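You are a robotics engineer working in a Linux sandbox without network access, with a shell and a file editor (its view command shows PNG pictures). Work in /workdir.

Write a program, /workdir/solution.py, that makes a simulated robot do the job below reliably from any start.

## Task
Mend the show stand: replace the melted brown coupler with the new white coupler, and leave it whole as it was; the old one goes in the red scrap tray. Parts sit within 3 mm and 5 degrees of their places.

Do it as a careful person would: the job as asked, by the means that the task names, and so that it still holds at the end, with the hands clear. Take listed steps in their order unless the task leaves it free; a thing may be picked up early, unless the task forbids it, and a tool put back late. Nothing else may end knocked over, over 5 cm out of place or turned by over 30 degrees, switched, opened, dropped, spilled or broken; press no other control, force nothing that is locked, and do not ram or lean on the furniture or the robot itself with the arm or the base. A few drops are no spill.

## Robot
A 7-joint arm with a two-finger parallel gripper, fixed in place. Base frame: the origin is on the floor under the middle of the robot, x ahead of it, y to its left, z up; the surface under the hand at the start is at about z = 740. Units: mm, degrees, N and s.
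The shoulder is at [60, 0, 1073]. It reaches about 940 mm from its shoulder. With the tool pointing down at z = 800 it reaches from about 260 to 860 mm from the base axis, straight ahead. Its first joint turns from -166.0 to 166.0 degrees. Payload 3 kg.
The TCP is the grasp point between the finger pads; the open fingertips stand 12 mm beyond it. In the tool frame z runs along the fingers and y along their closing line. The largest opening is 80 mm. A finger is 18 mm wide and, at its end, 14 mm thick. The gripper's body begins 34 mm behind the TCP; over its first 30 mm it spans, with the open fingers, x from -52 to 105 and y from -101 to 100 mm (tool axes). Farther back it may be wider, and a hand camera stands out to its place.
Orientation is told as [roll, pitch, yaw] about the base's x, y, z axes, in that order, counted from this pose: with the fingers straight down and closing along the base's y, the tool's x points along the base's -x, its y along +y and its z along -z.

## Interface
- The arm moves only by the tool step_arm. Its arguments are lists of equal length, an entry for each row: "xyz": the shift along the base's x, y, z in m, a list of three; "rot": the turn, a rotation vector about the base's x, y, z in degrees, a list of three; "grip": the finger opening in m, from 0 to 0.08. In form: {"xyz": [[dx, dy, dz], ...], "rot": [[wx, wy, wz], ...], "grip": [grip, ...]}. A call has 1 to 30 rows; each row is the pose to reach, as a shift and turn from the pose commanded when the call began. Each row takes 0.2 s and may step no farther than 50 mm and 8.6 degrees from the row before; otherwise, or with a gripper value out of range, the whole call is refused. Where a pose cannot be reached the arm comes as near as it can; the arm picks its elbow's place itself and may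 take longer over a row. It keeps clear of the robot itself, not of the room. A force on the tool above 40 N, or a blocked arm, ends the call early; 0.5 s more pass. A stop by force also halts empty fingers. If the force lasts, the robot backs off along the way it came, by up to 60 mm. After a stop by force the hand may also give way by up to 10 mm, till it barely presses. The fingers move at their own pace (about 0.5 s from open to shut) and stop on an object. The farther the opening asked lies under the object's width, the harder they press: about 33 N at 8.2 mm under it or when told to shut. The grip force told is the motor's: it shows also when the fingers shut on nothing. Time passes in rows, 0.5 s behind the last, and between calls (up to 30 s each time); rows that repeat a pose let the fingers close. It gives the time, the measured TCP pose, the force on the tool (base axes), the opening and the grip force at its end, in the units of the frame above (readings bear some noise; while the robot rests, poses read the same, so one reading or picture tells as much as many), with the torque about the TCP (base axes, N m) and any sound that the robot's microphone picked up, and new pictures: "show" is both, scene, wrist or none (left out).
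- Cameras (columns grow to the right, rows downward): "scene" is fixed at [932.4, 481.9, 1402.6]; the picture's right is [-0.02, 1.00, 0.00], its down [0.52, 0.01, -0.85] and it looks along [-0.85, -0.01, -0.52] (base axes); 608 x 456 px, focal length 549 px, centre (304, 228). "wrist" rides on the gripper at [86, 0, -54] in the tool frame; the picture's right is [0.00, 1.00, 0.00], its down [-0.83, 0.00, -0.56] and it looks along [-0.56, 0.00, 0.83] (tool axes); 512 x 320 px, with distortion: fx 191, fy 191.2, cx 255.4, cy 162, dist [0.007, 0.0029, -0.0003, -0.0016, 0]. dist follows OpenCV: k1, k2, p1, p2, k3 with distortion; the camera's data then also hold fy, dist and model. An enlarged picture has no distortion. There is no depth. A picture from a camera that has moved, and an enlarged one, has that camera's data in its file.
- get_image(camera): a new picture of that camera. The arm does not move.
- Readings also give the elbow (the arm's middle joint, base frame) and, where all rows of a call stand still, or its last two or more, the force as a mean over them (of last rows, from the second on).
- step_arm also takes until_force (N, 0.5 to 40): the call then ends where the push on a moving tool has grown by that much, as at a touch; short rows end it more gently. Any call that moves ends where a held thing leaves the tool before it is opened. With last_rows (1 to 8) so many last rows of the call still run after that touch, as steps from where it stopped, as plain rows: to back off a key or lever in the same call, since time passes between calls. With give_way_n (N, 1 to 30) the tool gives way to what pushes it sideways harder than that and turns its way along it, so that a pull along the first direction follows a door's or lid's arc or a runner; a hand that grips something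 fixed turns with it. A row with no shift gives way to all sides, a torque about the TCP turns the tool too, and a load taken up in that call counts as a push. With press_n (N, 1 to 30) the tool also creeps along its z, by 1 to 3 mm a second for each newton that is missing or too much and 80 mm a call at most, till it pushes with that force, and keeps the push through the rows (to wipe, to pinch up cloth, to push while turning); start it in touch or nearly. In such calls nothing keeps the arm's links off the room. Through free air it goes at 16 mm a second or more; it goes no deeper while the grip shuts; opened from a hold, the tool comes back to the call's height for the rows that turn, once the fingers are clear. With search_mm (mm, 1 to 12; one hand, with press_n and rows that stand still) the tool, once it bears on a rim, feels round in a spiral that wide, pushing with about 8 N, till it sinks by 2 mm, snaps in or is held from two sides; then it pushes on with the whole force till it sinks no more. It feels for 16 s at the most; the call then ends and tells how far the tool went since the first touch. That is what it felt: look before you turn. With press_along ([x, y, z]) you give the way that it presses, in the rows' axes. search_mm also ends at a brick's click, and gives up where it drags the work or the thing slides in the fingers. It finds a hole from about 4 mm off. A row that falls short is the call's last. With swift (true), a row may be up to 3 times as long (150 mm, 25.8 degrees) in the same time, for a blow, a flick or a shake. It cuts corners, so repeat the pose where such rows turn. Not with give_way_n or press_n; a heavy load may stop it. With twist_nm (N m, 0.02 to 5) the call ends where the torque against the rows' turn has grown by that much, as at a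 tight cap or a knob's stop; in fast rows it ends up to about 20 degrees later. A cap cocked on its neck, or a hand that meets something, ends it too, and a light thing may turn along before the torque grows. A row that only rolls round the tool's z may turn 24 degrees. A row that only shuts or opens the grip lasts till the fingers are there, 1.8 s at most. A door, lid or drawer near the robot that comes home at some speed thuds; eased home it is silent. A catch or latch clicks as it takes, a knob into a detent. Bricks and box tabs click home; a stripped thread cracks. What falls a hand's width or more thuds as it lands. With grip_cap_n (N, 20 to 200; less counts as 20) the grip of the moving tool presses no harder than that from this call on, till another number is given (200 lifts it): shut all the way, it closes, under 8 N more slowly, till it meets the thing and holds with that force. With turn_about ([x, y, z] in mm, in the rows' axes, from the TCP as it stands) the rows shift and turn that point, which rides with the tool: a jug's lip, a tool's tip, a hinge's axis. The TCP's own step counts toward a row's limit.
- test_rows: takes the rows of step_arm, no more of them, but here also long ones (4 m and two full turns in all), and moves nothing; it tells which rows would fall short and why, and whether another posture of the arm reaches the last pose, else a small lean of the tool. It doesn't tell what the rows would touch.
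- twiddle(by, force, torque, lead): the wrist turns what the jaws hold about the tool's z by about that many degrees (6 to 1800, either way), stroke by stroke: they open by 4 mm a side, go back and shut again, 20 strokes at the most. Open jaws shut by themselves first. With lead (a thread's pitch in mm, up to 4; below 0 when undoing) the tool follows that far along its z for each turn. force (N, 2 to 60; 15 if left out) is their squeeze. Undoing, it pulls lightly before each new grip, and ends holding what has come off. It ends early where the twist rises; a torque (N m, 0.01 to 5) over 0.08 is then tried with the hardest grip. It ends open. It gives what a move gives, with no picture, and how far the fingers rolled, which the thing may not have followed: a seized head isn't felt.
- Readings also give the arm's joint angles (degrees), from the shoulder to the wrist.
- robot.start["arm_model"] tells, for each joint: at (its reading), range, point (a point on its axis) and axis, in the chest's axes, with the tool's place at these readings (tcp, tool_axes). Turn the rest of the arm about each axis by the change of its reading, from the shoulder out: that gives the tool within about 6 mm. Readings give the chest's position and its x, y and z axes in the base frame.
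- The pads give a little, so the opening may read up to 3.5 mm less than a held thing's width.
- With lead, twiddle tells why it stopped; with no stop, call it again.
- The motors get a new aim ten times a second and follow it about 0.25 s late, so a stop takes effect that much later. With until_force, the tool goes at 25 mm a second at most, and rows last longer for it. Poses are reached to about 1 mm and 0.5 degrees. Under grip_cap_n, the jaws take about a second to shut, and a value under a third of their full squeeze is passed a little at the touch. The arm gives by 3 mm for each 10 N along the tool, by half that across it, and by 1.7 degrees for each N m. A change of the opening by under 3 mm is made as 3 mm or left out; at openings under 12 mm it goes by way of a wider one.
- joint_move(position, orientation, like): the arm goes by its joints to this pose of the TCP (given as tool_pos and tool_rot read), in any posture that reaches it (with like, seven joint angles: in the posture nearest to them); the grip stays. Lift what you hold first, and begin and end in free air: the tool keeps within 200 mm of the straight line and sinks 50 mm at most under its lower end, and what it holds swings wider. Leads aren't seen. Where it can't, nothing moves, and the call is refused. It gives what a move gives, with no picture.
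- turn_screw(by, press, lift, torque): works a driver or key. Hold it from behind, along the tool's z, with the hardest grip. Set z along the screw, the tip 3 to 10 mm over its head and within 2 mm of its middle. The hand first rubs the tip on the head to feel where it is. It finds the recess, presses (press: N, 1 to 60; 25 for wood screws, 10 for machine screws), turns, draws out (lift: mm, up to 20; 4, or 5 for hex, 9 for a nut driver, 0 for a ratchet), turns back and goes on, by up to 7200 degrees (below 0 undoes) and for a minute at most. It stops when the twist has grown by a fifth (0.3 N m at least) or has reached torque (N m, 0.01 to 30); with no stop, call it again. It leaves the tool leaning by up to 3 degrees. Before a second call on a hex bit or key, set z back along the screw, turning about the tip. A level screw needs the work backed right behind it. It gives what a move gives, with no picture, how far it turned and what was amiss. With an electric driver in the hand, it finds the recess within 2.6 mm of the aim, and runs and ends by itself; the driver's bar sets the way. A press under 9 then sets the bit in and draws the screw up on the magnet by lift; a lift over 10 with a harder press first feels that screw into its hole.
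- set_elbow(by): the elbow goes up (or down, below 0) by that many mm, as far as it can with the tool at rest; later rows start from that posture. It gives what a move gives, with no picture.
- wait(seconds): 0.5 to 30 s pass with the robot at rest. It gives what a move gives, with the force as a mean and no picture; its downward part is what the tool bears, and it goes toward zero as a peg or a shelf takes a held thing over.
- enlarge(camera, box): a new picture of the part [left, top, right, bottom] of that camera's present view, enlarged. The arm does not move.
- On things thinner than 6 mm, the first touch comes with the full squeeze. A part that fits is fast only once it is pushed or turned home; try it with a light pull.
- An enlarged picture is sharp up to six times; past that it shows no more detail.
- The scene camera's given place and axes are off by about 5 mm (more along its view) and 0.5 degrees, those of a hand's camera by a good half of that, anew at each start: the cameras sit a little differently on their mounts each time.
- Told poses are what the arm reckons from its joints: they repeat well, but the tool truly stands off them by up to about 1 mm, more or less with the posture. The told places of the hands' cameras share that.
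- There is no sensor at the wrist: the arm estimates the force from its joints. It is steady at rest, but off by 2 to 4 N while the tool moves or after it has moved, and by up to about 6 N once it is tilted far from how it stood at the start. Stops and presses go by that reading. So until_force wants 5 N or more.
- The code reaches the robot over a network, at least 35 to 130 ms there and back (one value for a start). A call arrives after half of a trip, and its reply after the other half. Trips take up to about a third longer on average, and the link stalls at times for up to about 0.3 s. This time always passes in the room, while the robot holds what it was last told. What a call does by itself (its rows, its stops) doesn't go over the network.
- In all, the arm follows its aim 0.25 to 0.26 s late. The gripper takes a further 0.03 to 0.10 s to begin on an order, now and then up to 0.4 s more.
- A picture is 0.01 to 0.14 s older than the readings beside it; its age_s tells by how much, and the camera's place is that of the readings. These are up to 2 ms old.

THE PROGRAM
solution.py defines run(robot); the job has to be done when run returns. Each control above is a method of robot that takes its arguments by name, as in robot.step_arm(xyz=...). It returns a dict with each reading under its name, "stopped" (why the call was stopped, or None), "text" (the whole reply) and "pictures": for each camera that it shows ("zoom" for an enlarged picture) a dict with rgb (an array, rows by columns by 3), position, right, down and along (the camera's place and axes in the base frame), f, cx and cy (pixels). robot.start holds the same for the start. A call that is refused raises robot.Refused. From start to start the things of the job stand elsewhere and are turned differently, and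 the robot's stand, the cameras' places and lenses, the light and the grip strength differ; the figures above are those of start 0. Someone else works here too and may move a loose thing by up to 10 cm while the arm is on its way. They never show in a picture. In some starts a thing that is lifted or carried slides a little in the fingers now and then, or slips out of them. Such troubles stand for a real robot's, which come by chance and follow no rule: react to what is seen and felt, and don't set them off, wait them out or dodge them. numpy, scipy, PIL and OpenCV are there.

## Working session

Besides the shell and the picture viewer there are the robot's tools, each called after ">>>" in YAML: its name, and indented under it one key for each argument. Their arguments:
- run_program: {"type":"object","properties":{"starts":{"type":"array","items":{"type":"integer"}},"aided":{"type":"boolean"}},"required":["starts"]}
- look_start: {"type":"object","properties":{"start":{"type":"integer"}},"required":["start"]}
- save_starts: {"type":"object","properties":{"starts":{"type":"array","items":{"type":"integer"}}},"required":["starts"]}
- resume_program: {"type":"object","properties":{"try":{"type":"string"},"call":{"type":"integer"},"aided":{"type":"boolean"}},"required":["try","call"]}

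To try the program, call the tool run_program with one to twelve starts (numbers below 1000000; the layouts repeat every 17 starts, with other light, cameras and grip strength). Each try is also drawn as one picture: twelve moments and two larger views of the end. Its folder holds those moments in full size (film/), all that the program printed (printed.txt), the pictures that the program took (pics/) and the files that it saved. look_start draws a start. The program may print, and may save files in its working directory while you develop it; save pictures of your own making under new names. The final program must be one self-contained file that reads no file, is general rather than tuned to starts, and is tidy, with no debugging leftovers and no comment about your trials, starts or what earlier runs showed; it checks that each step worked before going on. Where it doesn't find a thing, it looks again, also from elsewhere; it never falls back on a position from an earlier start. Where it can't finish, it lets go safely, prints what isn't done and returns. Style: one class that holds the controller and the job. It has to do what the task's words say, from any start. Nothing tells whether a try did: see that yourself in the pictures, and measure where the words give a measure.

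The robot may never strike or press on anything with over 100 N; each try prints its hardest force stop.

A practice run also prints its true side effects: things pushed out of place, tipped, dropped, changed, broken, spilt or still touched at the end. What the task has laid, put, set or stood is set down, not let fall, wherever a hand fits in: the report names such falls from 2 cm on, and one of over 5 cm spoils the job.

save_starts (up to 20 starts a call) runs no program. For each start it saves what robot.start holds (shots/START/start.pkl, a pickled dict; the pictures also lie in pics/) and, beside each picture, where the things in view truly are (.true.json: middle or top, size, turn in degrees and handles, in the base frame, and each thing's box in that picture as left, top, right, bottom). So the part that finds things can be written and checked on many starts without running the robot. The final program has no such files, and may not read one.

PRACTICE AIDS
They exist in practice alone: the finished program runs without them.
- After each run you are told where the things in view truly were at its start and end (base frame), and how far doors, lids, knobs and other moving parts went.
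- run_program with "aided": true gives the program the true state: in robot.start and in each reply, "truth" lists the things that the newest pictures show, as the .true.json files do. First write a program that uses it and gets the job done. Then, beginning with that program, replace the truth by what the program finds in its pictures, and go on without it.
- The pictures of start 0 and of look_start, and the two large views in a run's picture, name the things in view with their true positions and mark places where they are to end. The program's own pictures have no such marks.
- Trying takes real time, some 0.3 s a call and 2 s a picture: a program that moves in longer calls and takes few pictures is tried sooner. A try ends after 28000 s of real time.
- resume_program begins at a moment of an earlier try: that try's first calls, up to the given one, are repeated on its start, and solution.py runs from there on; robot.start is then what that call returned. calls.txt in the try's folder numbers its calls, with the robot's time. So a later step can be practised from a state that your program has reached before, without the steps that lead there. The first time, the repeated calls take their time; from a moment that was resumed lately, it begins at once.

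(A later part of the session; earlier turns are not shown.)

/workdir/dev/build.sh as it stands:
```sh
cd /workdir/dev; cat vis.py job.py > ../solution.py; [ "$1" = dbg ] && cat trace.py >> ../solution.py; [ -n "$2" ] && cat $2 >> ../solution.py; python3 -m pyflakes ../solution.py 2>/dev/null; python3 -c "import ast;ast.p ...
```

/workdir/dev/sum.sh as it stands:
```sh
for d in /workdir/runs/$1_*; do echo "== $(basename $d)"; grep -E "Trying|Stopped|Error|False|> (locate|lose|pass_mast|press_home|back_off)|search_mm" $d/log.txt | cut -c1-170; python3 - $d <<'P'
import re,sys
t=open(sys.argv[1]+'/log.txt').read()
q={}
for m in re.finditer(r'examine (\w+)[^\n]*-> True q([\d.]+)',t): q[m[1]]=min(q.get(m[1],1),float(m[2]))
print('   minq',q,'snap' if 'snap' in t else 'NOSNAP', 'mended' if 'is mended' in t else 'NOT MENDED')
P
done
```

```bash
cd /workdir/dev; sed -n 380,800p job.py
```

```text
            for place in search(view, PLATTER[:1], [pose((*SHOULDER, self.platter.seat))], 900, 8)[:3]:
                place, _, quality = fit([view], DISPLAY, place, (15, 15, 6, 0, 0, 0), (12, 6, 3))
                if quality > 0.5:
                    return place
            return None

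        place = spot(make_view(self.robot.start["pictures"]["scene"]))
        for bearing in (90, 45, 0, -45, -90):
            if place is None:
                self.heading = bearing
                self.swing_to(pose((*SHOULDER, TABLE + 400), bearing) @ pose((450, 0, 0)))
                place = spot(self.look())
                if place is None:
                    place = spot(make_view(self.robot.get_image(camera="scene")["pictures"]["scene"]))
        if place is None:
            raise RuntimeError("the show stand is nowhere to be seen")
        return place

    def calibrate(self, place):
        """Fixes the stand's place, and how the hand's camera sits, from several sides and heights."""
        self.heading = np.degrees(np.arctan2(*(place[:2, 3] - SHOULDER)[::-1]))
        above = pose((*place[:2, 3], TABLE), self.heading)
        self.swing_to(above @ pose((-60, 0, 340)))
        views = []
        for back, height, turn in ((0, 300, 0), (0, 220, -80), (0, 220, 80), (0, 220, 0), (100, 220, 0), (100, 120, 0)):
            self.go(above @ pose((-back, 0, height), turn), 35)
            views.append(self.look(PLATTER, pose((*above[:2, 3], self.platter.seat)), 40 if not views else 14))
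            if len(views) == 1:
                place = search(views[0], PLATTER[:1], [pose((*above[:2, 3], self.platter.seat))], 50, 4)[0]
                above[:2, 3] = place[:2, 3]
        self.rise(100)
        view = self.look()
        grey = np.nanmedian(sample(view.rgb, project(view, carry_points(above, circle(150, 0)))[None], np.nan)[0], axis=0)
        self.cast = grey / grey.mean()
        for shape, windows in ((PLATTER[:1], (8, 4, 2, 1)), (DISPLAY, (2, 1, 1))):
            place, correction, quality = fit(views, shape, place, (10, 10, 0, 0, 0, 0), windows, (3, 3, 4, .4, .4, .4))
            self.correction = self.correction @ correction
            for view in views:
                view.camera = view.camera @ correction
        if quality < 0.45:
            raise RuntimeError("the show stand could not be measured")
        self.stand = pose((*place[:2, 3], TABLE), self.heading)
        for part in (self.platter, self.lighthouse):
            part.place = self.seat(part)
        steps = (np.arange(CELLS) - CELLS // 2) * CELL
        self.cells = box(steps, steps, (0,)).reshape(CELLS, CELLS, 3) + self.stand[:3, 3]

    def find_posts(self):
        """Turns the stand's pose so that its three posts are where the camera sees them."""
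        view = self.look(BASE[:1], self.stand)
        fits = [fit([view], POSTS[:3], self.stand @ pose(yaw=turn), (0, 0, 0, 0, 0, 6)) for turn in range(0, 120, 8)]
        self.stand = max(fits, key=lambda result: result[2])[0]

    # ------------------------------------------------------------ where things belong

    def seat(self, part):
        """The part's pose on the stand."""
        middle = self.platter.place if part is self.lighthouse else self.stand
        return pose((*middle[:2, 3], part.seat), self.rib_yaw if part.ribbed else self.heading)

    def mounted(self, part):
        if part is self.tray or part.place is None:
            return False
        return (apart(part.place, self.seat(part)) < 2.5 and tilt_of(part.place) < 4
                and abs(part.place[2, 3] - part.seat) < 2.5)

    def fixed(self, part):
        return self.pressed and self.mounted(part)

    def parked(self, part):
        others = [t.place for t in self.things if t is not part and t.place is not None]
        return (tilt_of(part.place) < 4 and abs(part.place[2, 3] - TABLE) < 4
                and apart(part.place, self.stand) > 145 and min(apart(part.place, p) for p in others) > 100)

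    def scrapped(self, part):
        middle = carry_points(np.linalg.inv(self.tray.place) @ part.place, (0, 0, 7))
        return bool(np.all(np.abs(middle) < (42, 32, 24)))

    # ------------------------------------------------------------ handling

    def lose(self):
        """Notes that the load has left the fingers, and ends the step."""
        part, self.held = self.held, None
        part.place, part.seen, part.fallen = self.hand() @ self.in_hand, False, True
        self.reading = self.robot.wait(seconds=1.5)
        raise InterruptedError(f"the {part.name} slipped out of the fingers")

    def grip_point(self, part):
        """Where the part is taken. On the shaft, the fingertips have room to reach down past the coupler."""
        height = 5 if overturned(part.place) else 7 if part.ribbed and self.mounted(part) else part.grip
        return carry_points(part.place, (0, 0, height))

    def grips(self, part):
        """The hand poses that hold the part across its axis or, lying on its side, by its faces.
        An overturned coupler is taken with the very fingertips, which leaves the hand room to lean."""
        place, axis = levelled(part.place), part.place[:3, 2]
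        if overturned(place):
            frame = pose(self.grip_point(part), np.degrees(np.arctan2(axis[1], axis[0])))
            stances = [pose(pitch=lean) @ pose((0, 0, 8.5)) for lean in (0, -32)]
        else:
            frame = pose(self.grip_point(part) - place[:3, 3]) @ place @ pose(yaw=self.heading - yaw_of(place))
            stances = [pose(), pose((0, 0, 1.5), pitch=-20)]
        hands = [frame @ pose(yaw=turn) @ stance for stance in stances for turn in range(0, 360, 15)]
        return [hand for hand in hands if not 0.2 < abs(hand[:3, 1] @ axis) < 0.98]

    def pick(self, part):
        """Takes the part, looking at it again above it and between the open fingers, and lifts it clear."""
        def awkwardness(hand):
            in_hand = np.linalg.inv(hand) @ part.place
            return 25 * tilt_of(in_hand) + 400 * by_faces(in_hand)

        self.set_grip(part.gape)
        for _ in range(6):
            grip = self.roomiest(self.grips(part), part.gape, part, awkwardness)
            self.travel(grip @ pose((0, 0, 55)))
            for height in (0, None):
                aimed = self.grip_point(part)
                if not self.examine(part):
                    self.back_off()
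                    if not self.seek(part, part.place, 130):
                        self.locate(part)
                    break
                shift = self.grip_point(part) - aimed
                grip = pose(shift) @ grip
                if np.linalg.norm(shift) > (8 if height == 0 else 2):
                    self.back_off()
                    break
                if height is None:
                    self.take(part)
                    return
                if self.go(grip, 5, until_force=9) and self.aim[2, 3] > grip[2, 3] + 2:
                    raise InterruptedError(f"the fingers met something on their way to the {part.name}")
        raise InterruptedError(f"the {part.name} does not stay in one place")

    def take(self, part):
        self.set_grip(0)
        in_hand = np.linalg.inv(self.hand()) @ part.place
        if abs(self.reading["opening"] - (13 if by_faces(in_hand) else part.width)) > 4.5:
            self.set_grip(part.gape)
            raise InterruptedError(f"the fingers did not close on the {part.name}")
        in_hand[1, 3] = -7.5 * in_hand[1, 2]
        self.held, self.in_hand, part.fallen = part, in_hand, False
        self.rise(22 if part.place[2, 3] > TABLE + 10 else 14, 3)
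        self.examine_load()

    def examine_load(self):
        """Measures how the load sits in the fingers now. Tells whether that could be made out."""
        part, hand = self.held, self.hand()
        part.place = hand @ self.in_hand
        part.seen = self.examine(part)
        self.in_hand = np.linalg.inv(hand) @ part.place
        return part.seen

    def holding_at(self, place):
        """The hand pose that holds the load at the place."""
        return place @ np.linalg.inv(levelled(self.in_hand))

    def let_down(self, spot, lean=0):
        """The load's pose when the hand, leaning so, has let it down on the spot as far as it goes."""
        hand = pose(pitch=lean)
        depth = carry_points(hand, self.body(self.held.width, self.held))[:, 2].min()
        return spot @ pose((0, 0, -depth)) @ hand @ self.in_hand

    def offer(self, place, height, period, opening, turn_cost=0):
        """Carries the load to that height above the place, turned about the upright by any number of periods,
        and measures it there. Gives the place, turned so."""
        places = [pose(place[:3, 3], turn) @ pose(-place[:3, 3]) @ place for turn in range(0, 360, period)]
        hands = [self.holding_at(p) for p in places]
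        hand = self.roomiest(hands, opening, self.held, lambda h: turn_cost * abs(wrap(yaw_of(h) - yaw_of(hands[0]))))
        self.travel(pose((0, 0, height)) @ hand)
        if not overturned(self.in_hand):
            self.examine_load()
        return next(p for p, h in zip(places, hands) if h is hand)

    def lower(self, place, height):
        """Lines the load up at that height above the place and lowers it until it touches."""
        hand = self.holding_at(place)
        self.go(pose((0, 0, height)) @ hand, 6)
        if not self.go(pose((0, 0, -8)) @ hand, 2, until_force=6):
            raise InterruptedError(f"the {self.held.name} found nothing to rest on")

    def release(self, opening):
        part, self.held = self.held, None
        part.place, part.seen, part.fallen = self.hand() @ self.in_hand, False, overturned(self.in_hand)
        self.set_grip(opening)
        self.go(self.aim @ pose((0, 0, 55)), 12)
        self.examine(part)

    def back_off(self):
        """Lifts the hand away from where it is, as far as it will go, unless it is high already."""
        self.aim = self.hand()
        with suppress(InterruptedError):
            if self.held:
                self.rise(15, 5)
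                self.examine_load()
            elif self.lowest(self.aim, self.body(self.grip), self.heights(25)) > self.aim[2, 3] - 30:
                self.go(self.aim @ pose((0, 0, 55)), 12)

    # ------------------------------------------------------------ the steps

    def park(self, part):
        """Sets the load down on a free spot of the mat, if overturned then tipped towards upright."""
        spot = self.free_spot(part) @ pose(yaw=yaw_of(part.place))
        if overturned(self.in_hand):
            leans = [0] if by_faces(self.in_hand) else range(-32, 55, 2)
            spot = self.let_down(spot, min(leans, key=lambda lean: abs(tilt_of(pose(pitch=lean) @ self.in_hand) - 22)))
        self.lower(self.offer(spot, 20, 15, part.gape), 8)
        self.release(part.gape)

    def scrap(self, part):
        """Sets the load down in the middle of the tray, whose floor the fingertips may meet first."""
        for _ in range(4):
            aimed = self.tray.place
            rest = self.offer(self.let_down(aimed @ pose((0, 0, 4))), 70, 15, 38)
            if self.examine(self.tray) and apart(self.tray.place, aimed) < 4:
                self.lower(rest, 32)
                self.rise(1.5)
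                self.release(38)
                return
            self.rise(100)
            if not self.seek(self.tray, aimed, 170):
                self.locate(self.tray)
        raise InterruptedError("the scrap tray does not stay in one place")

    def push_on(self, part):
        """Slides the new coupler onto the shaft, its ribs as those of the old one were, and presses it home."""
        def on_shaft():
            return (self.hand() @ self.in_hand)[2, 3] < part.seat + 5

        self.pressed = False
        seat = self.offer(self.seat(part), 24, part.period, part.gape)
        if not part.seen:
            raise InterruptedError("the new coupler has shifted in the fingers")
        self.lower(seat, 14)
        if not on_shaft():
            self.press(10, 5, search_mm=3)
            self.press(2, 6)
        if not on_shaft():
            raise InterruptedError("the new coupler did not find the shaft")
        self.release(part.gape)
        if apart(part.place, self.stand) < 3 and tilt_of(part.place) < 8:
            self.press_home(part)

    def press_home(self, part):
        """Presses on the coupler's boss with the shut fingertips, until it snaps or the push is a firm one."""
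        tips = pose((*self.stand[:2, 3], part.seat + 27), yaw_of(self.aim))
        self.set_grip(0)
        for force in (34, 38):
            self.go(pose((0, 0, 7)) @ tips, 12)
            self.go(pose((0, 0, -17)) @ tips, 1, until_force=force)
            if "snap" in str(self.reading.get("heard")):
                break
        self.pressed, part.place[2, 3] = True, part.seat
        self.go(pose((0, 0, 42)) @ tips, 12)
        self.set_grip(part.gape)
        part.seen = self.examine(part)

    def set_on(self, part):
        """Sets the platter on the coupler, or the lighthouse in the platter's socket, turned as it was."""
        seat = self.offer(self.seat(part), 24, part.period, part.gape, turn_cost=1.5)
        for _ in range(5):
            self.lower(seat, 14)
            self.examine_load()
            if self.mounted(part):
                self.release(part.gape)
                return
            self.rise(12, 4)
            self.examine_load()
            seat = seat @ pose(yaw=25 if part is self.platter else 0)
        raise InterruptedError(f"the {part.name} does not go down into its seat")

    def inspect(self, part):
        """Looks at the part from just above it."""
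        self.set_grip(part.gape)
        self.travel(pose(part.place[:3, 3] + (0, 0, part.grip + 70), self.heading))
        return self.examine(part)

    def bring(self, part, deliver, arrived):
        """Takes a part and delivers it, over again if need be, until it is seen to have arrived."""
        for _ in range(8):
            try:
                if self.held:
                    self.park(part)
                self.survey(part)
                if arrived(part) and (part is self.old or (self.inspect(part) and arrived(part))):
                    return
                self.pick(part)
                (self.park if part is self.new and overturned(self.in_hand) else deliver)(part)
                if part.seen and arrived(part):
                    return
            except InterruptedError as mishap:
                print(f"Trying again: {mishap}")
                self.back_off()
        raise RuntimeError(f"the {part.name} could not be brought to its place")

    def take_out_old(self):
        """Notes how the old coupler's ribs stand, and takes it to the tray."""
        self.old.place = self.seat(self.old)
        if not self.inspect(self.old):
            self.locate(self.old)
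        self.rib_yaw = yaw_of(self.old.place)
        self.find_posts()
        self.bring(self.old, self.scrap, self.scrapped)

    def give_up(self):
        """Sets down whatever is held, on a free spot or else right where it is, and takes the hand away."""
        troubles = (InterruptedError, RuntimeError, self.robot.Refused)
        with suppress(*troubles):
            if self.held:
                self.park(self.held)
        with suppress(*troubles):
            if self.held:
                self.go(pose((0, 0, TABLE - self.aim[2, 3])) @ self.aim, 3, until_force=6)
                self.release(self.held.gape)
        with suppress(*troubles):
            if not self.held:
                self.rise(max(TABLE + 240 - self.aim[2, 3], 0))

    def mend(self):
        steps = [("find the stand", lambda: self.calibrate(self.find_stand())),
                 ("take the lighthouse off", lambda: self.bring(self.lighthouse, self.park, self.parked)),
                 ("take the platter off", lambda: self.bring(self.platter, self.park, self.parked)),
                 ("put the old coupler in the tray", self.take_out_old),
                 ("push the new coupler on", lambda: self.bring(self.new, self.push_on, self.fixed)),
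                 ("put the platter back", lambda: self.bring(self.platter, self.set_on, self.mounted)),
                 ("put the lighthouse back", lambda: self.bring(self.lighthouse, self.set_on, self.mounted)),
                 ("check the tray", lambda: self.bring(self.old, self.scrap, self.scrapped))]
        for index, (_, step) in enumerate(steps):
            try:
                step()
            except (InterruptedError, RuntimeError, self.robot.Refused) as reason:
                self.give_up()
                print(f"Stopped: {reason}. Not done: {', '.join(name for name, _ in steps[index:])}.")
                return
        print("The stand is mended.")


def run(robot):
    StandMender(robot).mend()
```

```bash
cd /workdir/dev; cp job.py job_041.py; cp vis.py vis_041.py; sh build.sh dbg; awk 'length>120{print FILENAME": "FNR": "length}' vis.py job.py; cat trace.py; sh sum.sh 041
```

```text
1183 ../solution.py
job.py: 50: 121
job.py: 357: 121
job.py: 412: 122


# ---- development trace
import sys as _sys, pickle as _pk, time as _time, traceback as _tb
_run = run
def run(robot):
    log = open('log.txt', 'w', buffering=1); real = _sys.stdout; shots = []; last = {}
    class Tee:
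        def write(s, t): log.write(t); real.write(t)
        def flush(s): pass
    _sys.stdout = Tee()
    def P(m): return '-' if m is None else '[%.1f %.1f %.1f y%.0f t%.1f]' % (*m[:3, 3], yaw_of(m), tilt_of(m))
    def hue(part, place):
        v = last['view']
        if v is None or 'coupler' not in part.name: return ''
        h = v.tints[silhouette(v, placed(part.shape, place)) > v.hidden, 1]
        return ' hue %.2f %.2f %.2f' % tuple(np.percentile(h, (7, 25, 93))) if len(h) else ''
    def wrapm(name):
        f = getattr(StandMender, name)
        def g(self, *a, **k):
            what = ' '.join(getattr(x, 'name', None) or (P(x) if getattr(x, 'shape', None) == (4, 4) else '') for x in a[:2])
            if name == 'lift_elbow' and abs(self.reading['joint angles'][2]) > 45: log.write('     arm %s elbow %s\n' % (self.reading['joint angles'], self.reading['elbow']))
            if name not in ('lift_elbow', 'examine', 'follow', 'look', 'roomiest', 'free_spot'): log.write('%.0f > %s %s\n' % (self.reading['time_s'], name, what))
            before = self.reading
            try: r = f(self, *a, **k)
            finally:
                if name == 'follow' and (k or self.reading['stopped'] or self.reading.get('heard')):
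                    n = self.reading; log.write('     follow %s %s F%s op%s %s %s\n' % ({x: y for x, y in k.items() if x != 'press_along'}, P(self.hand()), n['wrist_force'], n['opening'], (n['stopped'] or '')[:60], n.get('heard', '')))
            if name == 'lift_elbow' and self.reading is not before: log.write('     lifted %s elbow %s %s\n' % (self.reading['joint angles'], self.reading['elbow'], self.reading['text'][:150].replace('\n', ' ')))
            if name == 'look': last['view'] = r; last['rec'] = None
            if name in ('roomiest', 'free_spot'): log.write('     %s %s\n' % (name, P(r)))
            if name == 'examine':
                best = last.get('rec') or (None, 0, 0)
                log.write('     #%d examine %s -> %s q%.2f %s%s\n' % (len(shots), what, r, best[2], P(best[0]), hue(a[0], best[0]) + (' inhand ' + P(np.linalg.inv(self.hand()) @ best[0]) + ' op%s' % self.reading['opening']) if self.held is a[0] and best[0] is not None else ''))
                v = last['view']
                if v is not None:
                    im = v.rgb.clip(0, 255).astype(np.uint8).copy()
                    for p in np.round(visible_edges(v, a[0].shape, best[0])[1]).astype(int): im[max(p[1], 0), max(p[0], 0)] = (255, 0, 255)
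                    cv2.putText(im, '#%d %s %.2f' % (len(shots), a[0].name, best[2]), (5, 15), 0, .55, (255, 255, 0), 2)
                    shots.append(cv2.imencode('.jpg', im[..., ::-1])[1])
            if name == 'chart': log.write('     joints %s\n' % self.reading['joint angles'])
            if name == 'chart': last['chart'] = (self.mat, self.heights(0))
            if name == 'find_posts': log.write('     posts %s ribs %.1f\n' % (P(self.stand), self.rib_yaw))
            if name == 'calibrate': log.write('     stand %s corr %s cast %s\n' % (P(self.stand), P(self.correction), np.round(self.cast, 2)))
            return r
        setattr(StandMender, name, g)
    global recognise
    rec0 = recognise
    def recognise(*a, **k):
        r = rec0(*a, **k); last['rec'] = (r[0], 0, r[1]); return r
    if not hasattr(StandMender, '_w'):
        StandMender._w = 1
        for n in 'lift_elbow find_posts look follow examine seek locate survey chart calibrate pass_mast pick take offer lower release back_off bring roomiest free_spot lose give_up push_on press_home'.split():
            if hasattr(StandMender, n): wrapm(n)
    try: _run(robot)
    except BaseException: _tb.print_exc(file=log); raise
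    finally: _pk.dump(dict(shots=shots, chart=last.get('chart')), open('trace.pkl', 'wb')); _sys.stdout = real
== 041_start242
75 > lose 
Trying again: the platter slipped out of the fingers
77 > back_off 
132 > lose 
Trying again: the old coupler slipped out of the fingers
134 > back_off 
     #35 examine old coupler -> False q0.00 [250.8 574.6 819.4 y16 t1.1]
     #38 examine old coupler -> False q0.00 [250.8 573.6 819.4 y19 t1.1]
142 > locate old coupler
201 > lose 
Trying again: the new coupler slipped out of the fingers
203 > back_off 
     #57 examine new coupler -> False q0.30 [173.0 581.9 793.5 y-165 t90.0]
     #59 examine new coupler -> False q0.28 [173.0 581.9 793.7 y-165 t90.0]
211 > locate new coupler
     #60 examine new coupler [199.1 532.8 786.0 y-1 t0.0] -> False q0.30 [206.8 536.8 784.3 y-45 t90.1]
     #61 examine new coupler [202.1 535.8 779.0 y-1 t0.0] -> False q0.31 [206.3 535.8 786.2 y-46 t89.6]
     #62 examine new coupler [142.1 646.8 779.0 y-1 t0.0] -> False q0.14 [144.5 648.5 791.5 y-15 t90.0]
     #63 examine new coupler [142.1 640.8 786.0 y-1 t0.0] -> False q0.16 [149.1 643.1 793.7 y75 t90.0]
     #64 examine new coupler [112.1 535.8 779.0 y-1 t0.0] -> False q0.25 [108.4 536.3 793.1 y-151 t90.5]
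     #65 examine new coupler [160.1 652.8 779.0 y-1 t0.0] -> False q0.26 [165.7 641.7 793.9 y117 t88.9]
     #66 examine new coupler [160.1 646.8 786.0 y-1 t0.0] -> False q0.29 [165.3 641.0 794.5 y117 t89.4]
246 > press_home new coupler
281 > lose 
Trying again: the platter slipped out of the fingers
283 > back_off 
     #82 examine platter -> False q0.30 [152.0 581.2 759.6 y79 t20.0]
     #85 examine platter -> False q0.11 [151.6 580.6 760.7 y79 t20.0]
290 > locate platter
   minq {'lighthouse': 0.7, 'new': 0.53, 'scrap': 0.67, 'platter': 0.78, 'old': 0.63} snap mended
== 041_start243
75 > lose 
Trying again: the platter slipped out of the fingers
77 > back_off 
     #16 examine platter -> False q0.09 [-47.9 616.4 760.1 y93 t20.0]
     #19 examine platter -> False q0.08 [-39.7 582.1 823.4 y93 t0.1]
85 > locate platter
143 > lose 
Trying again: the old coupler slipped out of the fingers
145 > back_off 
     #37 examine old coupler -> False q0.00 [126.1 678.1 819.4 y-2 t0.1]
     #40 examine old coupler -> False q0.00 [126.1 678.1 819.4 y-2 t0.1]
153 > locate old coupler
208 > lose 
Trying again: the new coupler slipped out of the fingers
210 > back_off 
     #59 examine new coupler -> False q0.33 [16.4 677.5 789.2 y15 t90.0]
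     #61 examine new coupler -> False q0.26 [15.7 678.6 791.8 y15 t90.0]
218 > locate new coupler
     #75 examine new coupler -> False q0.38 [15.3 496.8 741.1 y33 t4.5]
     #79 examine new coupler -> False q0.38 [20.1 499.3 751.8 y-105 t90.0]
     #81 examine new coupler -> False q0.41 [14.7 500.5 753.2 y-90 t90.0]
297 > locate new coupler
329 > press_home new coupler
364 > lose 
Trying again: the platter slipped out of the fingers
366 > back_off 
   minq {'lighthouse': 0.66, 'new': 0.54, 'scrap': 0.7, 'platter': 0.69, 'old': 0.62} snap mended
== 041_start245
79 > lose 
Trying again: the platter slipped out of the fingers
81 > back_off 
119 > lose 
Trying again: the old coupler slipped out of the fingers
121 > back_off 
     #31 examine old coupler -> False q0.34 [118.1 686.6 792.2 y-179 t89.3]
     #34 examine old coupler -> False q0.32 [116.4 690.5 791.2 y-167 t90.0]
130 > locate old coupler
     #36 examine old coupler -> False q0.45 [106.1 691.1 794.0 y-7 t180.0]
139 > back_off 
     #39 examine old coupler -> False q0.36 [104.7 688.3 795.1 y-122 t179.4]
152 > back_off 
     #40 examine old coupler [213.0 778.1 740.0 y-122 t0.0] -> False q0.00 [213.0 778.1 740.0 y-122 t0.0]
     #41 examine old coupler [210.0 685.1 740.0 y-122 t0.0] -> False q0.28 [211.2 674.8 756.7 y168 t87.8]
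     #43 examine old coupler -> False q0.45 [105.2 688.4 794.9 y123 t179.4]
161 > back_off 
218 > lose 
Trying again: the new coupler slipped out of the fingers
220 > back_off 
     #61 examine new coupler -> False q0.15 [241.5 634.1 755.5 y-75 t90.0]
     #62 examine scrap tray -> False q0.50 [256.8 727.4 740.0 y-90 t0.0]
     #64 examine new coupler -> False q0.16 [241.4 634.1 754.6 y-75 t90.0]
233 > locate new coupler
263 > press_home new coupler
     #75 examine scrap tray -> False q0.52 [246.6 712.7 740.0 y180 t0.0]
   minq {'lighthouse': 0.71, 'new': 0.57, 'scrap': 0.55, 'platter': 0.78, 'old': 0.6} snap mended
== 041_start246
74 > lose 
Trying again: the platter slipped out of the fingers
76 > back_off 
129 > lose 
Trying again: the old coupler slipped out of the fingers
131 > back_off 
     #35 examine old coupler -> False q0.00 [319.7 550.5 821.2 y-16 t4.4]
     #38 examine old coupler -> False q0.00 [319.7 550.5 821.2 y-16 t4.4]
138 > locate old coupler
     #39 examine old coupler [409.7 478.5 740.0 y-16 t0.0] -> False q0.31 [416.2 476.7 754.0 y-73 t89.6]
     #40 examine old coupler [409.7 544.5 740.0 y-16 t0.0] -> False q0.00 [410.1 544.3 740.0 y-15 t0.0]
     #41 examine old coupler [409.7 481.5 740.0 y-16 t0.0] -> False q0.29 [399.7 491.0 756.5 y-16 t88.2]
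     #42 examine old coupler [409.7 553.5 740.0 y-16 t0.0] -> False q0.00 [409.1 552.7 740.0 y-20 t0.0]
     #43 examine old coupler [18.4 676.5 740.0 y-16 t0.0] -> False q0.00 [18.4 676.5 740.0 y-16 t0.0]
     #44 examine old coupler [420.4 475.5 740.0 y-16 t0.0] -> False q0.40 [429.2 477.1 754.2 y-95 t91.9]
     #45 examine old coupler [426.4 547.5 740.0 y-16 t0.0] -> False q0.35 [433.9 549.7 755.4 y105 t90.0]
     #46 examine old coupler [-29.6 541.5 740.0 y-16 t0.0] -> False q0.09 [-37.6 542.5 754.4 y0 t90.0]
     #47 examine old coupler [-29.6 481.5 740.0 y-16 t0.0] -> False q0.08 [-37.6 485.6 755.2 y-0 t90.0]
     #48 examine old coupler [414.4 544.5 740.0 y-16 t0.0] -> False q0.38 [422.6 546.6 758.2 y106 t89.6]
     #49 examine old coupler [411.4 475.5 740.0 y-16 t0.0] -> False q0.28 [401.7 473.8 754.3 y20 t89.2]
     #50 examine old coupler [18.4 676.5 740.0 y-16 t0.0] -> False q0.00 [18.4 676.5 740.0 y-16 t0.0]
     #51 examine old coupler [-14.6 712.5 740.0 y-16 t0.0] -> False q0.00 [-14.6 712.6 740.0 y-16 t0.0]
     #52 examine old coupler [421.7 472.5 740.0 y-16 t0.0] -> False q0.30 [430.2 475.7 754.7 y-110 t91.0]
     #53 examine old coupler [424.7 532.5 740.0 y-16 t0.0] -> False q0.17 [436.2 534.7 753.1 y120 t90.5]
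     #54 examine old coupler [415.7 508.5 740.0 y-16 t0.0] -> False q0.00 [415.7 508.7 740.0 y-17 t0.0]
     #55 examine old coupler [415.7 475.5 740.0 y-16 t0.0] -> False q0.19 [401.9 472.7 754.4 y15 t90.0]
     #56 examine old coupler [427.7 556.5 740.0 y-16 t0.0] -> False q0.25 [429.4 551.3 753.7 y-180 t89.4]
     #57 examine old coupler [421.7 472.5 740.0 y-16 t0.0] -> False q0.29 [425.1 472.1 753.2 y-93 t90.7]
     #58 examine old coupler [433.7 556.5 740.0 y-16 t0.0] -> False q0.21 [431.7 548.4 753.7 y168 t89.5]
     #59 examine old coupler [415.7 472.5 740.0 y-16 t0.0] -> False q0.22 [399.7 480.9 753.2 y0 t90.0]
     #60 examine old coupler [418.7 541.5 740.0 y-16 t0.0] -> False q0.24 [432.5 548.9 754.6 y165 t90.0]
     #61 examine old coupler [30.4 697.5 740.0 y-16 t0.0] -> False q0.00 [30.4 697.5 740.0 y-16 t0.0]
230 > lose 
Trying again: the new coupler slipped out of the fingers
232 > back_off 
     #80 examine new coupler -> False q0.21 [208.2 598.8 791.2 y-90 t90.0]
     #82 examine new coupler -> False q0.23 [212.7 600.4 793.9 y-105 t89.6]
240 > locate new coupler
     #83 examine new coupler [249.5 532.9 786.0 y120 t0.0] -> False q0.19 [254.5 535.9 787.5 y-45 t90.0]
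     #84 examine new coupler [252.5 535.9 779.0 y120 t0.0] -> False q0.16 [248.3 530.6 795.9 y-45 t90.0]
     #85 examine new coupler [144.5 583.9 786.0 y120 t0.0] -> False q0.14 [144.6 579.0 786.5 y-165 t90.0]
     #86 examine new coupler [144.5 586.9 779.0 y120 t0.0] -> False q0.18 [144.5 577.5 790.2 y-180 t90.0]
     #87 examine new coupler [162.5 535.9 779.0 y120 t0.0] -> False q0.22 [160.1 540.9 797.4 y-150 t89.2]
     #88 examine new coupler [264.5 553.9 786.0 y120 t0.0] -> False q0.23 [273.1 551.5 793.4 y165 t90.0]
     #89 examine new coupler [210.5 652.9 779.0 y120 t0.0] -> False q0.21 [215.6 641.4 794.7 y117 t90.3]
     #90 examine new coupler [267.5 556.9 779.0 y120 t0.0] -> False q0.20 [272.9 570.7 792.8 y-75 t90.0]
     #91 examine new coupler [210.5 646.9 786.0 y120 t0.0] -> False q0.21 [203.7 644.1 794.8 y-30 t90.0]
     #92 examine new coupler [276.5 568.9 786.0 y120 t0.0] -> False q0.20 [272.5 571.6 792.9 y-75 t90.0]
Trying again: a pose was out of reach
276 > back_off 
     #98 examine new coupler -> False q0.35 [282.1 410.5 754.5 y88 t175.9]
     #102 examine new coupler -> False q0.34 [279.7 401.5 757.5 y90 t90.0]
     #104 examine new coupler -> False q0.37 [281.1 401.2 755.0 y104 t92.2]
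296 > locate new coupler
325 > press_home new coupler
359 > lose 
Trying again: the platter slipped out of the fingers
361 > back_off 
     #120 examine platter -> False q0.10 [190.7 548.4 822.9 y75 t0.1]
     #123 examine platter -> False q0.11 [217.5 527.3 784.8 y75 t15.0]
368 > locate platter
   minq {'lighthouse': 0.69, 'new': 0.59, 'scrap': 0.69, 'platter': 0.79, 'old': 0.67} snap mended
== 041_start247
77 > lose 
Trying again: the platter slipped out of the fingers
79 > back_off 
119 > lose 
Trying again: the old coupler slipped out of the fingers
121 > back_off 
     #39 examine old coupler -> False q0.32 [464.6 486.8 749.9 y-48 t21.6]
     #42 examine old coupler -> False q0.42 [460.7 488.1 749.7 y62 t21.6]
     #43 examine old coupler [0.1 704.8 740.0 y-51 t0.0] -> False q0.00 [0.1 704.8 740.0 y-51 t0.0]
     #44 examine old coupler [477.1 446.8 740.0 y-51 t0.0] -> False q0.17 [476.1 449.5 740.0 y10 t0.0]
     #45 examine old coupler [525.1 491.8 740.0 y-51 t0.0] -> False q0.05 [516.5 483.9 740.0 y10 t0.0]
     #46 examine old coupler [417.1 506.8 740.0 y-51 t0.0] -> False q0.22 [416.5 507.0 740.0 y-55 t0.0]
     #47 examine old coupler [468.1 551.8 740.0 y-51 t0.0] -> False q0.11 [469.2 551.8 740.0 y-52 t0.0]
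     #48 examine old coupler [3.1 701.8 740.0 y-51 t0.0] -> False q0.00 [3.1 701.8 740.0 y-51 t0.0]
     #49 examine old coupler [522.1 488.8 740.0 y-51 t0.0] -> False q0.17 [513.1 480.7 740.0 y-14 t0.0]
195 > lose 
Trying again: the new coupler slipped out of the fingers
197 > back_off 
     #64 examine new coupler -> False q0.18 [220.3 588.1 796.6 y-165 t90.0]
     #66 examine new coupler -> False q0.18 [220.3 588.1 796.5 y-165 t90.0]
206 > locate new coupler
     #67 examine new coupler [273.3 587.4 779.0 y119 t0.0] -> False q0.14 [271.5 575.4 793.4 y30 t90.0]
     #68 examine new coupler [270.3 584.4 786.0 y119 t0.0] -> False q0.17 [268.3 577.2 791.2 y0 t90.0]
     #69 examine new coupler [165.3 533.4 786.0 y119 t0.0] -> False q0.26 [165.9 529.6 791.3 y-138 t93.7]
     #70 examine new coupler [252.3 536.4 779.0 y119 t0.0] -> False q0.22 [254.3 536.3 791.0 y-45 t90.0]
     #71 examine new coupler [162.3 536.4 779.0 y119 t0.0] -> False q0.25 [162.9 533.0 786.1 y-138 t92.0]
     #72 examine new coupler [210.3 653.4 779.0 y119 t0.0] -> False q0.24 [216.1 642.5 793.9 y118 t90.1]
     #73 examine new coupler [210.3 647.4 786.0 y119 t0.0] -> False q0.27 [216.1 642.3 794.1 y118 t89.6]
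     #75 examine new coupler -> False q0.06 [258.1 602.0 792.7 y60 t90.0]
221 > back_off 
     #76 examine new coupler [264.6 750.1 740.0 y121 t0.0] -> False q0.12 [263.7 749.0 740.0 y123 t0.0]
     #77 examine new coupler [198.6 633.1 786.0 y121 t0.0] -> False q0.26 [207.7 629.6 795.3 y-165 t90.0]
     #78 examine new coupler [198.6 639.1 779.0 y121 t0.0] -> False q0.29 [207.9 630.1 794.8 y-168 t91.3]
     #79 examine new coupler [159.6 582.1 786.0 y121 t0.0] -> False q0.06 [159.2 583.1 786.0 y124 t0.0]
     #80 examine new coupler [120.6 747.1 740.0 y121 t0.0] -> False q0.16 [118.8 747.3 756.2 y15 t90.0]
     #81 examine new coupler [156.6 714.1 740.0 y121 t0.0] -> False q0.20 [167.9 699.4 754.4 y105 t90.0]
     #82 examine new coupler [159.6 663.1 779.0 y121 t0.0] -> False q0.31 [157.9 657.6 755.2 y-135 t90.0]
     #83 examine new coupler [156.6 561.1 779.0 y121 t0.0] -> False q0.19 [164.7 554.8 794.0 y73 t90.1]
     #84 examine new coupler [210.6 654.1 779.0 y121 t0.0] -> False q0.34 [202.1 650.4 789.4 y9 t91.7]
     #85 examine new coupler [159.6 654.1 786.0 y121 t0.0] -> False q0.18 [167.9 663.1 786.0 y124 t0.0]
221 > locate new coupler
     #86 examine new coupler [255.6 537.1 779.0 y121 t0.0] -> False q0.29 [256.0 535.4 788.8 y-45 t90.0]
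     #87 examine new coupler [273.6 582.1 786.0 y121 t0.0] -> False q0.16 [271.9 575.4 790.2 y-15 t90.0]
     #88 examine new coupler [255.6 537.1 786.0 y121 t0.0] -> False q0.33 [257.5 536.8 786.9 y-47 t89.8]
     #89 examine new coupler [273.6 585.1 779.0 y121 t0.0] -> False q0.20 [278.8 581.7 789.8 y-44 t89.0]
     #90 examine new coupler [237.6 642.1 779.0 y121 t0.0] -> False q0.15 [228.4 656.1 792.4 y-90 t90.0]
     #92 examine new coupler -> False q0.45 [197.2 616.3 780.0 y56 t0.9]
246 > back_off 
     #93 examine new coupler [137.7 696.7 740.0 y-98 t0.0] -> False q0.32 [127.2 706.5 740.0 y21 t0.0]
     #94 examine new coupler [338.7 756.7 740.0 y-98 t0.0] -> False q0.23 [341.8 757.5 740.0 y80 t0.0]
     #95 examine new coupler [266.7 753.7 740.0 y-98 t0.0] -> False q0.28 [267.9 752.6 740.0 y93 t0.0]
     #96 examine new coupler [167.7 582.7 786.0 y-98 t0.0] -> False q0.20 [160.3 585.9 790.4 y-135 t90.0]
     #97 examine new coupler [158.7 588.7 779.0 y-98 t0.0] -> False q0.16 [155.1 590.1 789.9 y-135 t90.0]
277 > press_home new coupler
308 > lose 
Trying again: the platter slipped out of the fingers
310 > back_off 
338 > lose 
Trying again: the platter slipped out of the fingers
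340 > back_off 
     #120 examine platter -> False q0.11 [221.0 593.4 760.2 y76 t20.0]
     #123 examine platter -> False q0.09 [209.8 602.8 740.0 y76 t0.0]
347 > locate platter
364 > lose 
Trying again: the platter slipped out of the fingers
366 > back_off 
   minq {'lighthouse': 0.71, 'new': 0.54, 'scrap': 0.8, 'platter': 0.72, 'old': 0.59} snap mended
== 041_start248
81 > lose 
Trying again: the platter slipped out of the fingers
83 > back_off 
141 > lose 
Trying again: the old coupler slipped out of the fingers
143 > back_off 
     #35 examine old coupler -> False q0.00 [243.5 508.4 821.3 y-20 t2.9]
     #38 examine old coupler -> False q0.00 [243.5 508.4 821.3 y-20 t2.9]
152 > locate old coupler
210 > lose 
Trying again: the new coupler slipped out of the fingers
212 > back_off 
     #57 examine new coupler -> False q0.27 [268.0 588.9 751.7 y-179 t92.8]
     #59 examine new coupler -> False q0.32 [267.7 587.2 753.3 y178 t92.8]
221 > locate new coupler
255 > press_home new coupler
290 > lose 
Trying again: the platter slipped out of the fingers
292 > back_off 
     #75 examine platter -> False q0.32 [107.4 464.1 785.2 y81 t15.0]
     #78 examine platter -> False q0.29 [107.6 464.1 785.3 y81 t15.0]
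300 > locate platter
313 > back_off 
   minq {'lighthouse': 0.66, 'new': 0.63, 'scrap': 0.66, 'platter': 0.76, 'old': 0.58} snap mended
== 041_start249
78 > lose 
Trying again: the platter slipped out of the fingers
80 > back_off 
138 > lose 
Trying again: the old coupler slipped out of the fingers
140 > back_off 
     #35 examine old coupler -> False q0.00 [276.7 645.5 818.8 y-25 t0.7]
     #38 examine old coupler -> False q0.00 [277.2 644.8 818.8 y-27 t0.7]
148 > locate old coupler
     #40 examine old coupler -> False q0.00 [265.0 615.9 755.0 y2 t180.0]
161 > back_off 
     #43 examine old coupler -> False q0.00 [253.7 520.2 754.8 y-146 t177.2]
173 > back_off 
184 > back_off 
     #48 examine old coupler -> False q0.00 [253.9 521.1 755.2 y123 t179.2]
194 > back_off 
     #51 examine old coupler -> False q0.00 [253.2 517.2 755.8 y-114 t179.3]
205 > back_off 
     #54 examine old coupler -> False q0.00 [253.8 520.6 754.8 y3 t177.0]
217 > back_off 
Trying again: the old coupler does not stay in one place
220 > back_off 
     #62 examine old coupler -> False q0.00 [253.7 520.2 755.8 y-152 t178.6]
239 > back_off 
     #65 examine old coupler -> False q0.00 [253.3 519.0 755.6 y122 t179.6]
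250 > back_off 
     #68 examine old coupler -> False q0.00 [253.1 517.8 756.1 y-61 t178.2]
261 > back_off 
321 > lose 
Trying again: the new coupler slipped out of the fingers
323 > back_off 
     #86 examine new coupler -> False q0.27 [218.4 562.6 753.5 y132 t89.6]
     #88 examine new coupler -> False q0.27 [216.0 560.5 753.8 y131 t90.4]
332 > locate new coupler
361 > press_home new coupler
398 > lose 
Trying again: the platter slipped out of the fingers
400 > back_off 
     #104 examine platter -> False q0.12 [151.6 631.1 760.1 y81 t20.0]
     #107 examine platter -> False q0.12 [151.5 631.0 760.1 y81 t20.0]
408 > locate platter
   minq {'lighthouse': 0.73, 'new': 0.61, 'scrap': 0.66, 'platter': 0.76, 'old': 0.62} snap mended
== 041_start250
82 > lose 
Trying again: the platter slipped out of the fingers
84 > back_off 
124 > lose 
Trying again: the old coupler slipped out of the fingers
126 > back_off 
     #31 examine old coupler -> False q0.00 [166.7 635.3 819.0 y-12 t1.1]
     #34 examine old coupler -> False q0.00 [167.0 635.3 819.0 y-5 t1.1]
135 > locate old coupler
197 > lose 
Trying again: the new coupler slipped out of the fingers
199 > back_off 
     #53 examine new coupler -> False q0.39 [158.1 562.1 750.0 y137 t86.5]
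     #55 examine new coupler -> False q0.33 [158.2 562.1 751.2 y167 t86.6]
209 > locate new coupler
240 > press_home new coupler
   minq {'lighthouse': 0.67, 'new': 0.6, 'scrap': 0.7, 'platter': 0.66, 'old': 0.65} snap mended
```

>>> run_program:
  starts: [251,252,253,254,255,256,257,258,259,260,261,262]

```text
start 251: the program ran to its end; ended at 229 s after 194 calls; force stops 0; side effects: none; picture: runs/042_start251/film.png
truly, at the start (base frame, mm): new white coupler middle [289.0, 728.0, 747.0], turned -15.0 degrees; teal platter middle [160.0, 690.0, 814.0], turned 0.0 degrees; model lighthouse middle [160.0, 690.0, 866.0], turned 0.0 degrees; scrap tray top [411.0, 631.0, 744.0], turned 132.0 degrees; red scrap tray middle [411.0, 631.0, 755.0], turned 132.0 degrees
truly, at the end (base frame, mm): teal platter middle [160.0, 691.0, 814.0], turned 0.0 degrees; model lighthouse middle [160.0, 690.0, 866.0], turned 7.0 degrees; melted brown coupler middle [407.0, 630.0, 751.0], turned -9.0 degrees; scrap tray top [412.0, 631.0, 744.0], turned 132.0 degrees; show stand leaflet middle [177.0, 922.0, 873.0], turned 1.0 degrees; red scrap tray middle [412.0, 631.0, 755.0], turned 132.0 degrees
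The stand is mended.

start 252: the program ran to its end; ended at 227 s after 196 calls; force stops 0; side effects: none; picture: runs/042_start252/film.png
truly, at the start (base frame, mm): new white coupler middle [148.0, 521.0, 747.0], turned -10.0 degrees; teal platter middle [60.0, 690.0, 814.0], turned 0.0 degrees; model lighthouse middle [60.0, 690.0, 866.0], turned 0.0 degrees; scrap tray top [312.0, 587.0, 744.0], turned -104.0 degrees; red scrap tray middle [312.0, 587.0, 755.0], turned -104.0 degrees
truly, at the end (base frame, mm): teal platter middle [60.0, 690.0, 814.0], turned 0.0 degrees; model lighthouse middle [59.0, 690.0, 866.0], turned 0.0 degrees; melted brown coupler middle [311.0, 582.0, 751.0], turned 46.0 degrees; scrap tray top [312.0, 587.0, 744.0], turned -104.0 degrees; show stand leaflet middle [90.0, 953.0, 873.0], turned -1.0 degrees; red scrap tray middle [312.0, 587.0, 755.0], turned -104.0 degrees
The stand is mended.

start 253: the program ran to its end; ended at 235 s after 195 calls; force stops 1, the hardest at 49 N; side effects: none; picture: runs/042_start253/film.png
truly, at the start (base frame, mm): new white coupler middle [183.0, 419.0, 747.0], turned -50.0 degrees; teal platter middle [10.0, 590.0, 814.0], turned 0.0 degrees; model lighthouse middle [10.0, 590.0, 866.0], turned 0.0 degrees; scrap tray top [195.0, 612.0, 744.0], turned 0.0 degrees
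truly, at the end (base frame, mm): teal platter middle [10.0, 591.0, 814.0], turned -1.0 degrees; model lighthouse middle [11.0, 591.0, 866.0], turned 0.0 degrees; melted brown coupler middle [196.0, 613.0, 751.0], turned -4.0 degrees; scrap tray top [195.0, 613.0, 744.0], turned 0.0 degrees; red scrap tray middle [195.0, 613.0, 755.0], turned 0.0 degrees; show stand leaflet middle [107.0, 815.0, 873.0], turned 10.0 degrees
The stand is mended.

start 254: the program ran to its end; ended at 245 s after 203 calls; force stops 0; side effects: none; picture: runs/042_start254/film.png
truly, at the start (base frame, mm): new white coupler middle [228.0, 526.0, 747.0], turned -94.0 degrees; teal platter middle [110.0, 590.0, 814.0], turned 0.0 degrees; model lighthouse middle [110.0, 590.0, 866.0], turned 0.0 degrees; scrap tray top [295.0, 612.0, 744.0], turned 0.0 degrees
truly, at the end (base frame, mm): teal platter middle [110.0, 591.0, 814.0], turned 0.0 degrees; model lighthouse middle [110.0, 591.0, 866.0], turned 0.0 degrees; melted brown coupler middle [291.0, 613.0, 751.0], turned 5.0 degrees; scrap tray top [295.0, 612.0, 744.0], turned 0.0 degrees; red scrap tray middle [295.0, 612.0, 755.0], turned 0.0 degrees; show stand leaflet middle [153.0, 861.0, 873.0], turned -15.0 degrees
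The stand is mended.

start 255: the program ran to its end; ended at 235 s after 194 calls; force stops 0; side effects: none; picture: runs/042_start255/film.png
truly, at the start (base frame, mm): new white coupler middle [242.0, 380.0, 747.0], turned 79.0 degrees; teal platter middle [110.0, 590.0, 814.0], turned 0.0 degrees; model lighthouse middle [110.0, 590.0, 866.0], turned 0.0 degrees; scrap tray top [328.0, 573.0, 744.0], turned -99.0 degrees; show stand leaflet middle [138.0, 866.0, 873.0], turned 15.0 degrees; red scrap tray middle [328.0, 573.0, 755.0], turned -99.0 degrees
truly, at the end (base frame, mm): teal platter middle [110.0, 591.0, 814.0], turned 0.0 degrees; model lighthouse middle [109.0, 591.0, 866.0], turned 3.0 degrees; melted brown coupler middle [325.0, 568.0, 751.0], turned 59.0 degrees; scrap tray top [328.0, 573.0, 744.0], turned -99.0 degrees; red scrap tray middle [328.0, 573.0, 755.0], turned -99.0 degrees; show stand leaflet middle [138.0, 866.0, 873.0], turned 15.0 degrees
The stand is mended.

start 256: the program ran to its end; ended at 231 s after 194 calls; force stops 0; side effects: none; picture: runs/042_start256/film.png
truly, at the start (base frame, mm): new white coupler middle [307.0, 577.0, 747.0], turned 119.0 degrees; teal platter middle [160.0, 640.0, 814.0], turned 0.0 degrees; model lighthouse middle [160.0, 640.0, 866.0], turned 0.0 degrees; scrap tray top [306.0, 676.0, 744.0], turned -88.0 degrees
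truly, at the end (base frame, mm): teal platter middle [161.0, 641.0, 814.0], turned 0.0 degrees; model lighthouse middle [161.0, 641.0, 866.0], turned 0.0 degrees; melted brown coupler middle [307.0, 680.0, 751.0], turned -33.0 degrees; scrap tray top [306.0, 677.0, 744.0], turned -88.0 degrees; red scrap tray middle [306.0, 677.0, 755.0], turned -88.0 degrees; show stand leaflet middle [184.0, 884.0, 873.0], turned 10.0 degrees
The stand is mended.

start 257: the program ran to its end; ended at 242 s after 203 calls; force stops 0; side effects: none; picture: runs/042_start257/film.png
truly, at the start (base frame, mm): new white coupler middle [269.0, 576.0, 747.0], turned -133.0 degrees; teal platter middle [160.0, 690.0, 814.0], turned 0.0 degrees; model lighthouse middle [160.0, 690.0, 866.0], turned 0.0 degrees; scrap tray top [345.0, 712.0, 744.0], turned 0.0 degrees
truly, at the end (base frame, mm): teal platter middle [160.0, 690.0, 814.0], turned 0.0 degrees; model lighthouse middle [160.0, 690.0, 866.0], turned 0.0 degrees; melted brown coupler middle [342.0, 714.0, 751.0], turned 8.0 degrees; scrap tray top [345.0, 712.0, 744.0], turned 0.0 degrees; red scrap tray middle [345.0, 712.0, 755.0], turned 0.0 degrees; show stand leaflet middle [215.0, 971.0, 873.0], turned -13.0 degrees
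The stand is mended.

start 258: the program ran to its end; ended at 236 s after 196 calls; force stops 0; side effects: none; picture: runs/042_start258/film.png
truly, at the start (base frame, mm): new white coupler middle [303.0, 678.0, 747.0], turned -82.0 degrees; teal platter middle [110.0, 640.0, 814.0], turned 0.0 degrees; model lighthouse middle [110.0, 640.0, 866.0], turned 0.0 degrees; scrap tray top [272.0, 477.0, 744.0], turned 157.0 degrees; red scrap tray middle [272.0, 477.0, 755.0], turned 157.0 degrees
truly, at the end (base frame, mm): teal platter middle [110.0, 640.0, 814.0], turned 0.0 degrees; model lighthouse middle [110.0, 640.0, 866.0], turned 0.0 degrees; melted brown coupler middle [273.0, 477.0, 751.0], turned -5.0 degrees; scrap tray top [272.0, 477.0, 744.0], turned 157.0 degrees; red scrap tray middle [272.0, 477.0, 755.0], turned 157.0 degrees; show stand leaflet middle [162.0, 895.0, 873.0], turned 16.0 degrees
The stand is mended.

start 259: the program ran to its end; ended at 219 s after 194 calls; force stops 0; side effects: none; picture: runs/042_start259/film.png
truly, at the start (base frame, mm): new white coupler middle [138.0, 487.0, 747.0], turned -90.0 degrees; teal platter middle [160.0, 590.0, 814.0], turned 0.0 degrees; model lighthouse middle [160.0, 590.0, 866.0], turned 0.0 degrees; scrap tray top [410.0, 547.0, 744.0], turned 70.0 degrees
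truly, at the end (base frame, mm): teal platter middle [161.0, 591.0, 814.0], turned 1.0 degrees; model lighthouse middle [161.0, 591.0, 866.0], turned 0.0 degrees; melted brown coupler middle [408.0, 545.0, 751.0], turned 50.0 degrees; scrap tray top [410.0, 547.0, 744.0], turned 70.0 degrees; show stand leaflet middle [265.0, 840.0, 873.0], turned 9.0 degrees; red scrap tray middle [410.0, 547.0, 755.0], turned 70.0 degrees
The stand is mended.

start 260: the program ran to its end; ended at 257 s after 221 calls; force stops 0; side effects: none; picture: runs/042_start260/film.png
truly, at the start (base frame, mm): new white coupler middle [155.0, 561.0, 747.0], turned -128.0 degrees; teal platter middle [10.0, 690.0, 814.0], turned 0.0 degrees; model lighthouse middle [10.0, 690.0, 866.0], turned 0.0 degrees; scrap tray top [230.0, 667.0, 744.0], turned 151.0 degrees
truly, at the end (base frame, mm): teal platter middle [10.0, 690.0, 814.0], turned 0.0 degrees; model lighthouse middle [10.0, 690.0, 866.0], turned -6.0 degrees; melted brown coupler middle [227.0, 667.0, 751.0], turned -3.0 degrees; scrap tray top [230.0, 667.0, 744.0], turned 151.0 degrees; red scrap tray middle [230.0, 667.0, 755.0], turned 151.0 degrees; show stand leaflet middle [97.0, 948.0, 873.0], turned 2.0 degrees
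Trying again: the platter slipped out of the fingers
Trying again: the platter slipped out of the fingers
The stand is mended.

start 261: the program ran to its end; ended at 226 s after 194 calls; force stops 0; side effects: none; picture: runs/042_start261/film.png
truly, at the start (base frame, mm): new white coupler middle [731.0, 358.0, 747.0], turned 142.0 degrees; teal platter middle [601.0, 445.0, 814.0], turned -45.0 degrees; model lighthouse middle [601.0, 445.0, 866.0], turned -45.0 degrees; scrap tray top [709.0, 197.0, 744.0], turned 72.0 degrees
truly, at the end (base frame, mm): teal platter middle [602.0, 446.0, 814.0], turned -45.0 degrees; model lighthouse middle [602.0, 445.0, 866.0], turned -45.0 degrees; melted brown coupler middle [711.0, 201.0, 751.0], turned -80.0 degrees; scrap tray top [709.0, 197.0, 744.0], turned 72.0 degrees; red scrap tray middle [709.0, 197.0, 755.0], turned 72.0 degrees; show stand leaflet middle [818.0, 645.0, 873.0], turned -44.0 degrees
The stand is mended.

start 262: the program ran to its end; ended at 224 s after 194 calls; force stops 0; side effects: none; picture: runs/042_start262/film.png
truly, at the start (base frame, mm): new white coupler middle [320.0, 605.0, 747.0], turned 180.0 degrees; teal platter middle [60.0, 690.0, 814.0], turned 0.0 degrees; model lighthouse middle [60.0, 690.0, 866.0], turned 0.0 degrees; scrap tray top [245.0, 712.0, 744.0], turned 0.0 degrees; black plug middle [414.0, 633.0, 746.0], turned 0.0 degrees; black plug middle [457.0, 633.0, 746.0], turned 0.0 degrees
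truly, at the end (base frame, mm): teal platter middle [61.0, 690.0, 814.0], turned 0.0 degrees; model lighthouse middle [61.0, 691.0, 866.0], turned 0.0 degrees; melted brown coupler middle [246.0, 711.0, 751.0], turned 0.0 degrees; scrap tray top [245.0, 712.0, 744.0], turned 0.0 degrees; red scrap tray middle [245.0, 712.0, 755.0], turned 0.0 degrees; show stand leaflet middle [147.0, 928.0, 873.0], turned -14.0 degrees
The stand is mended.
```

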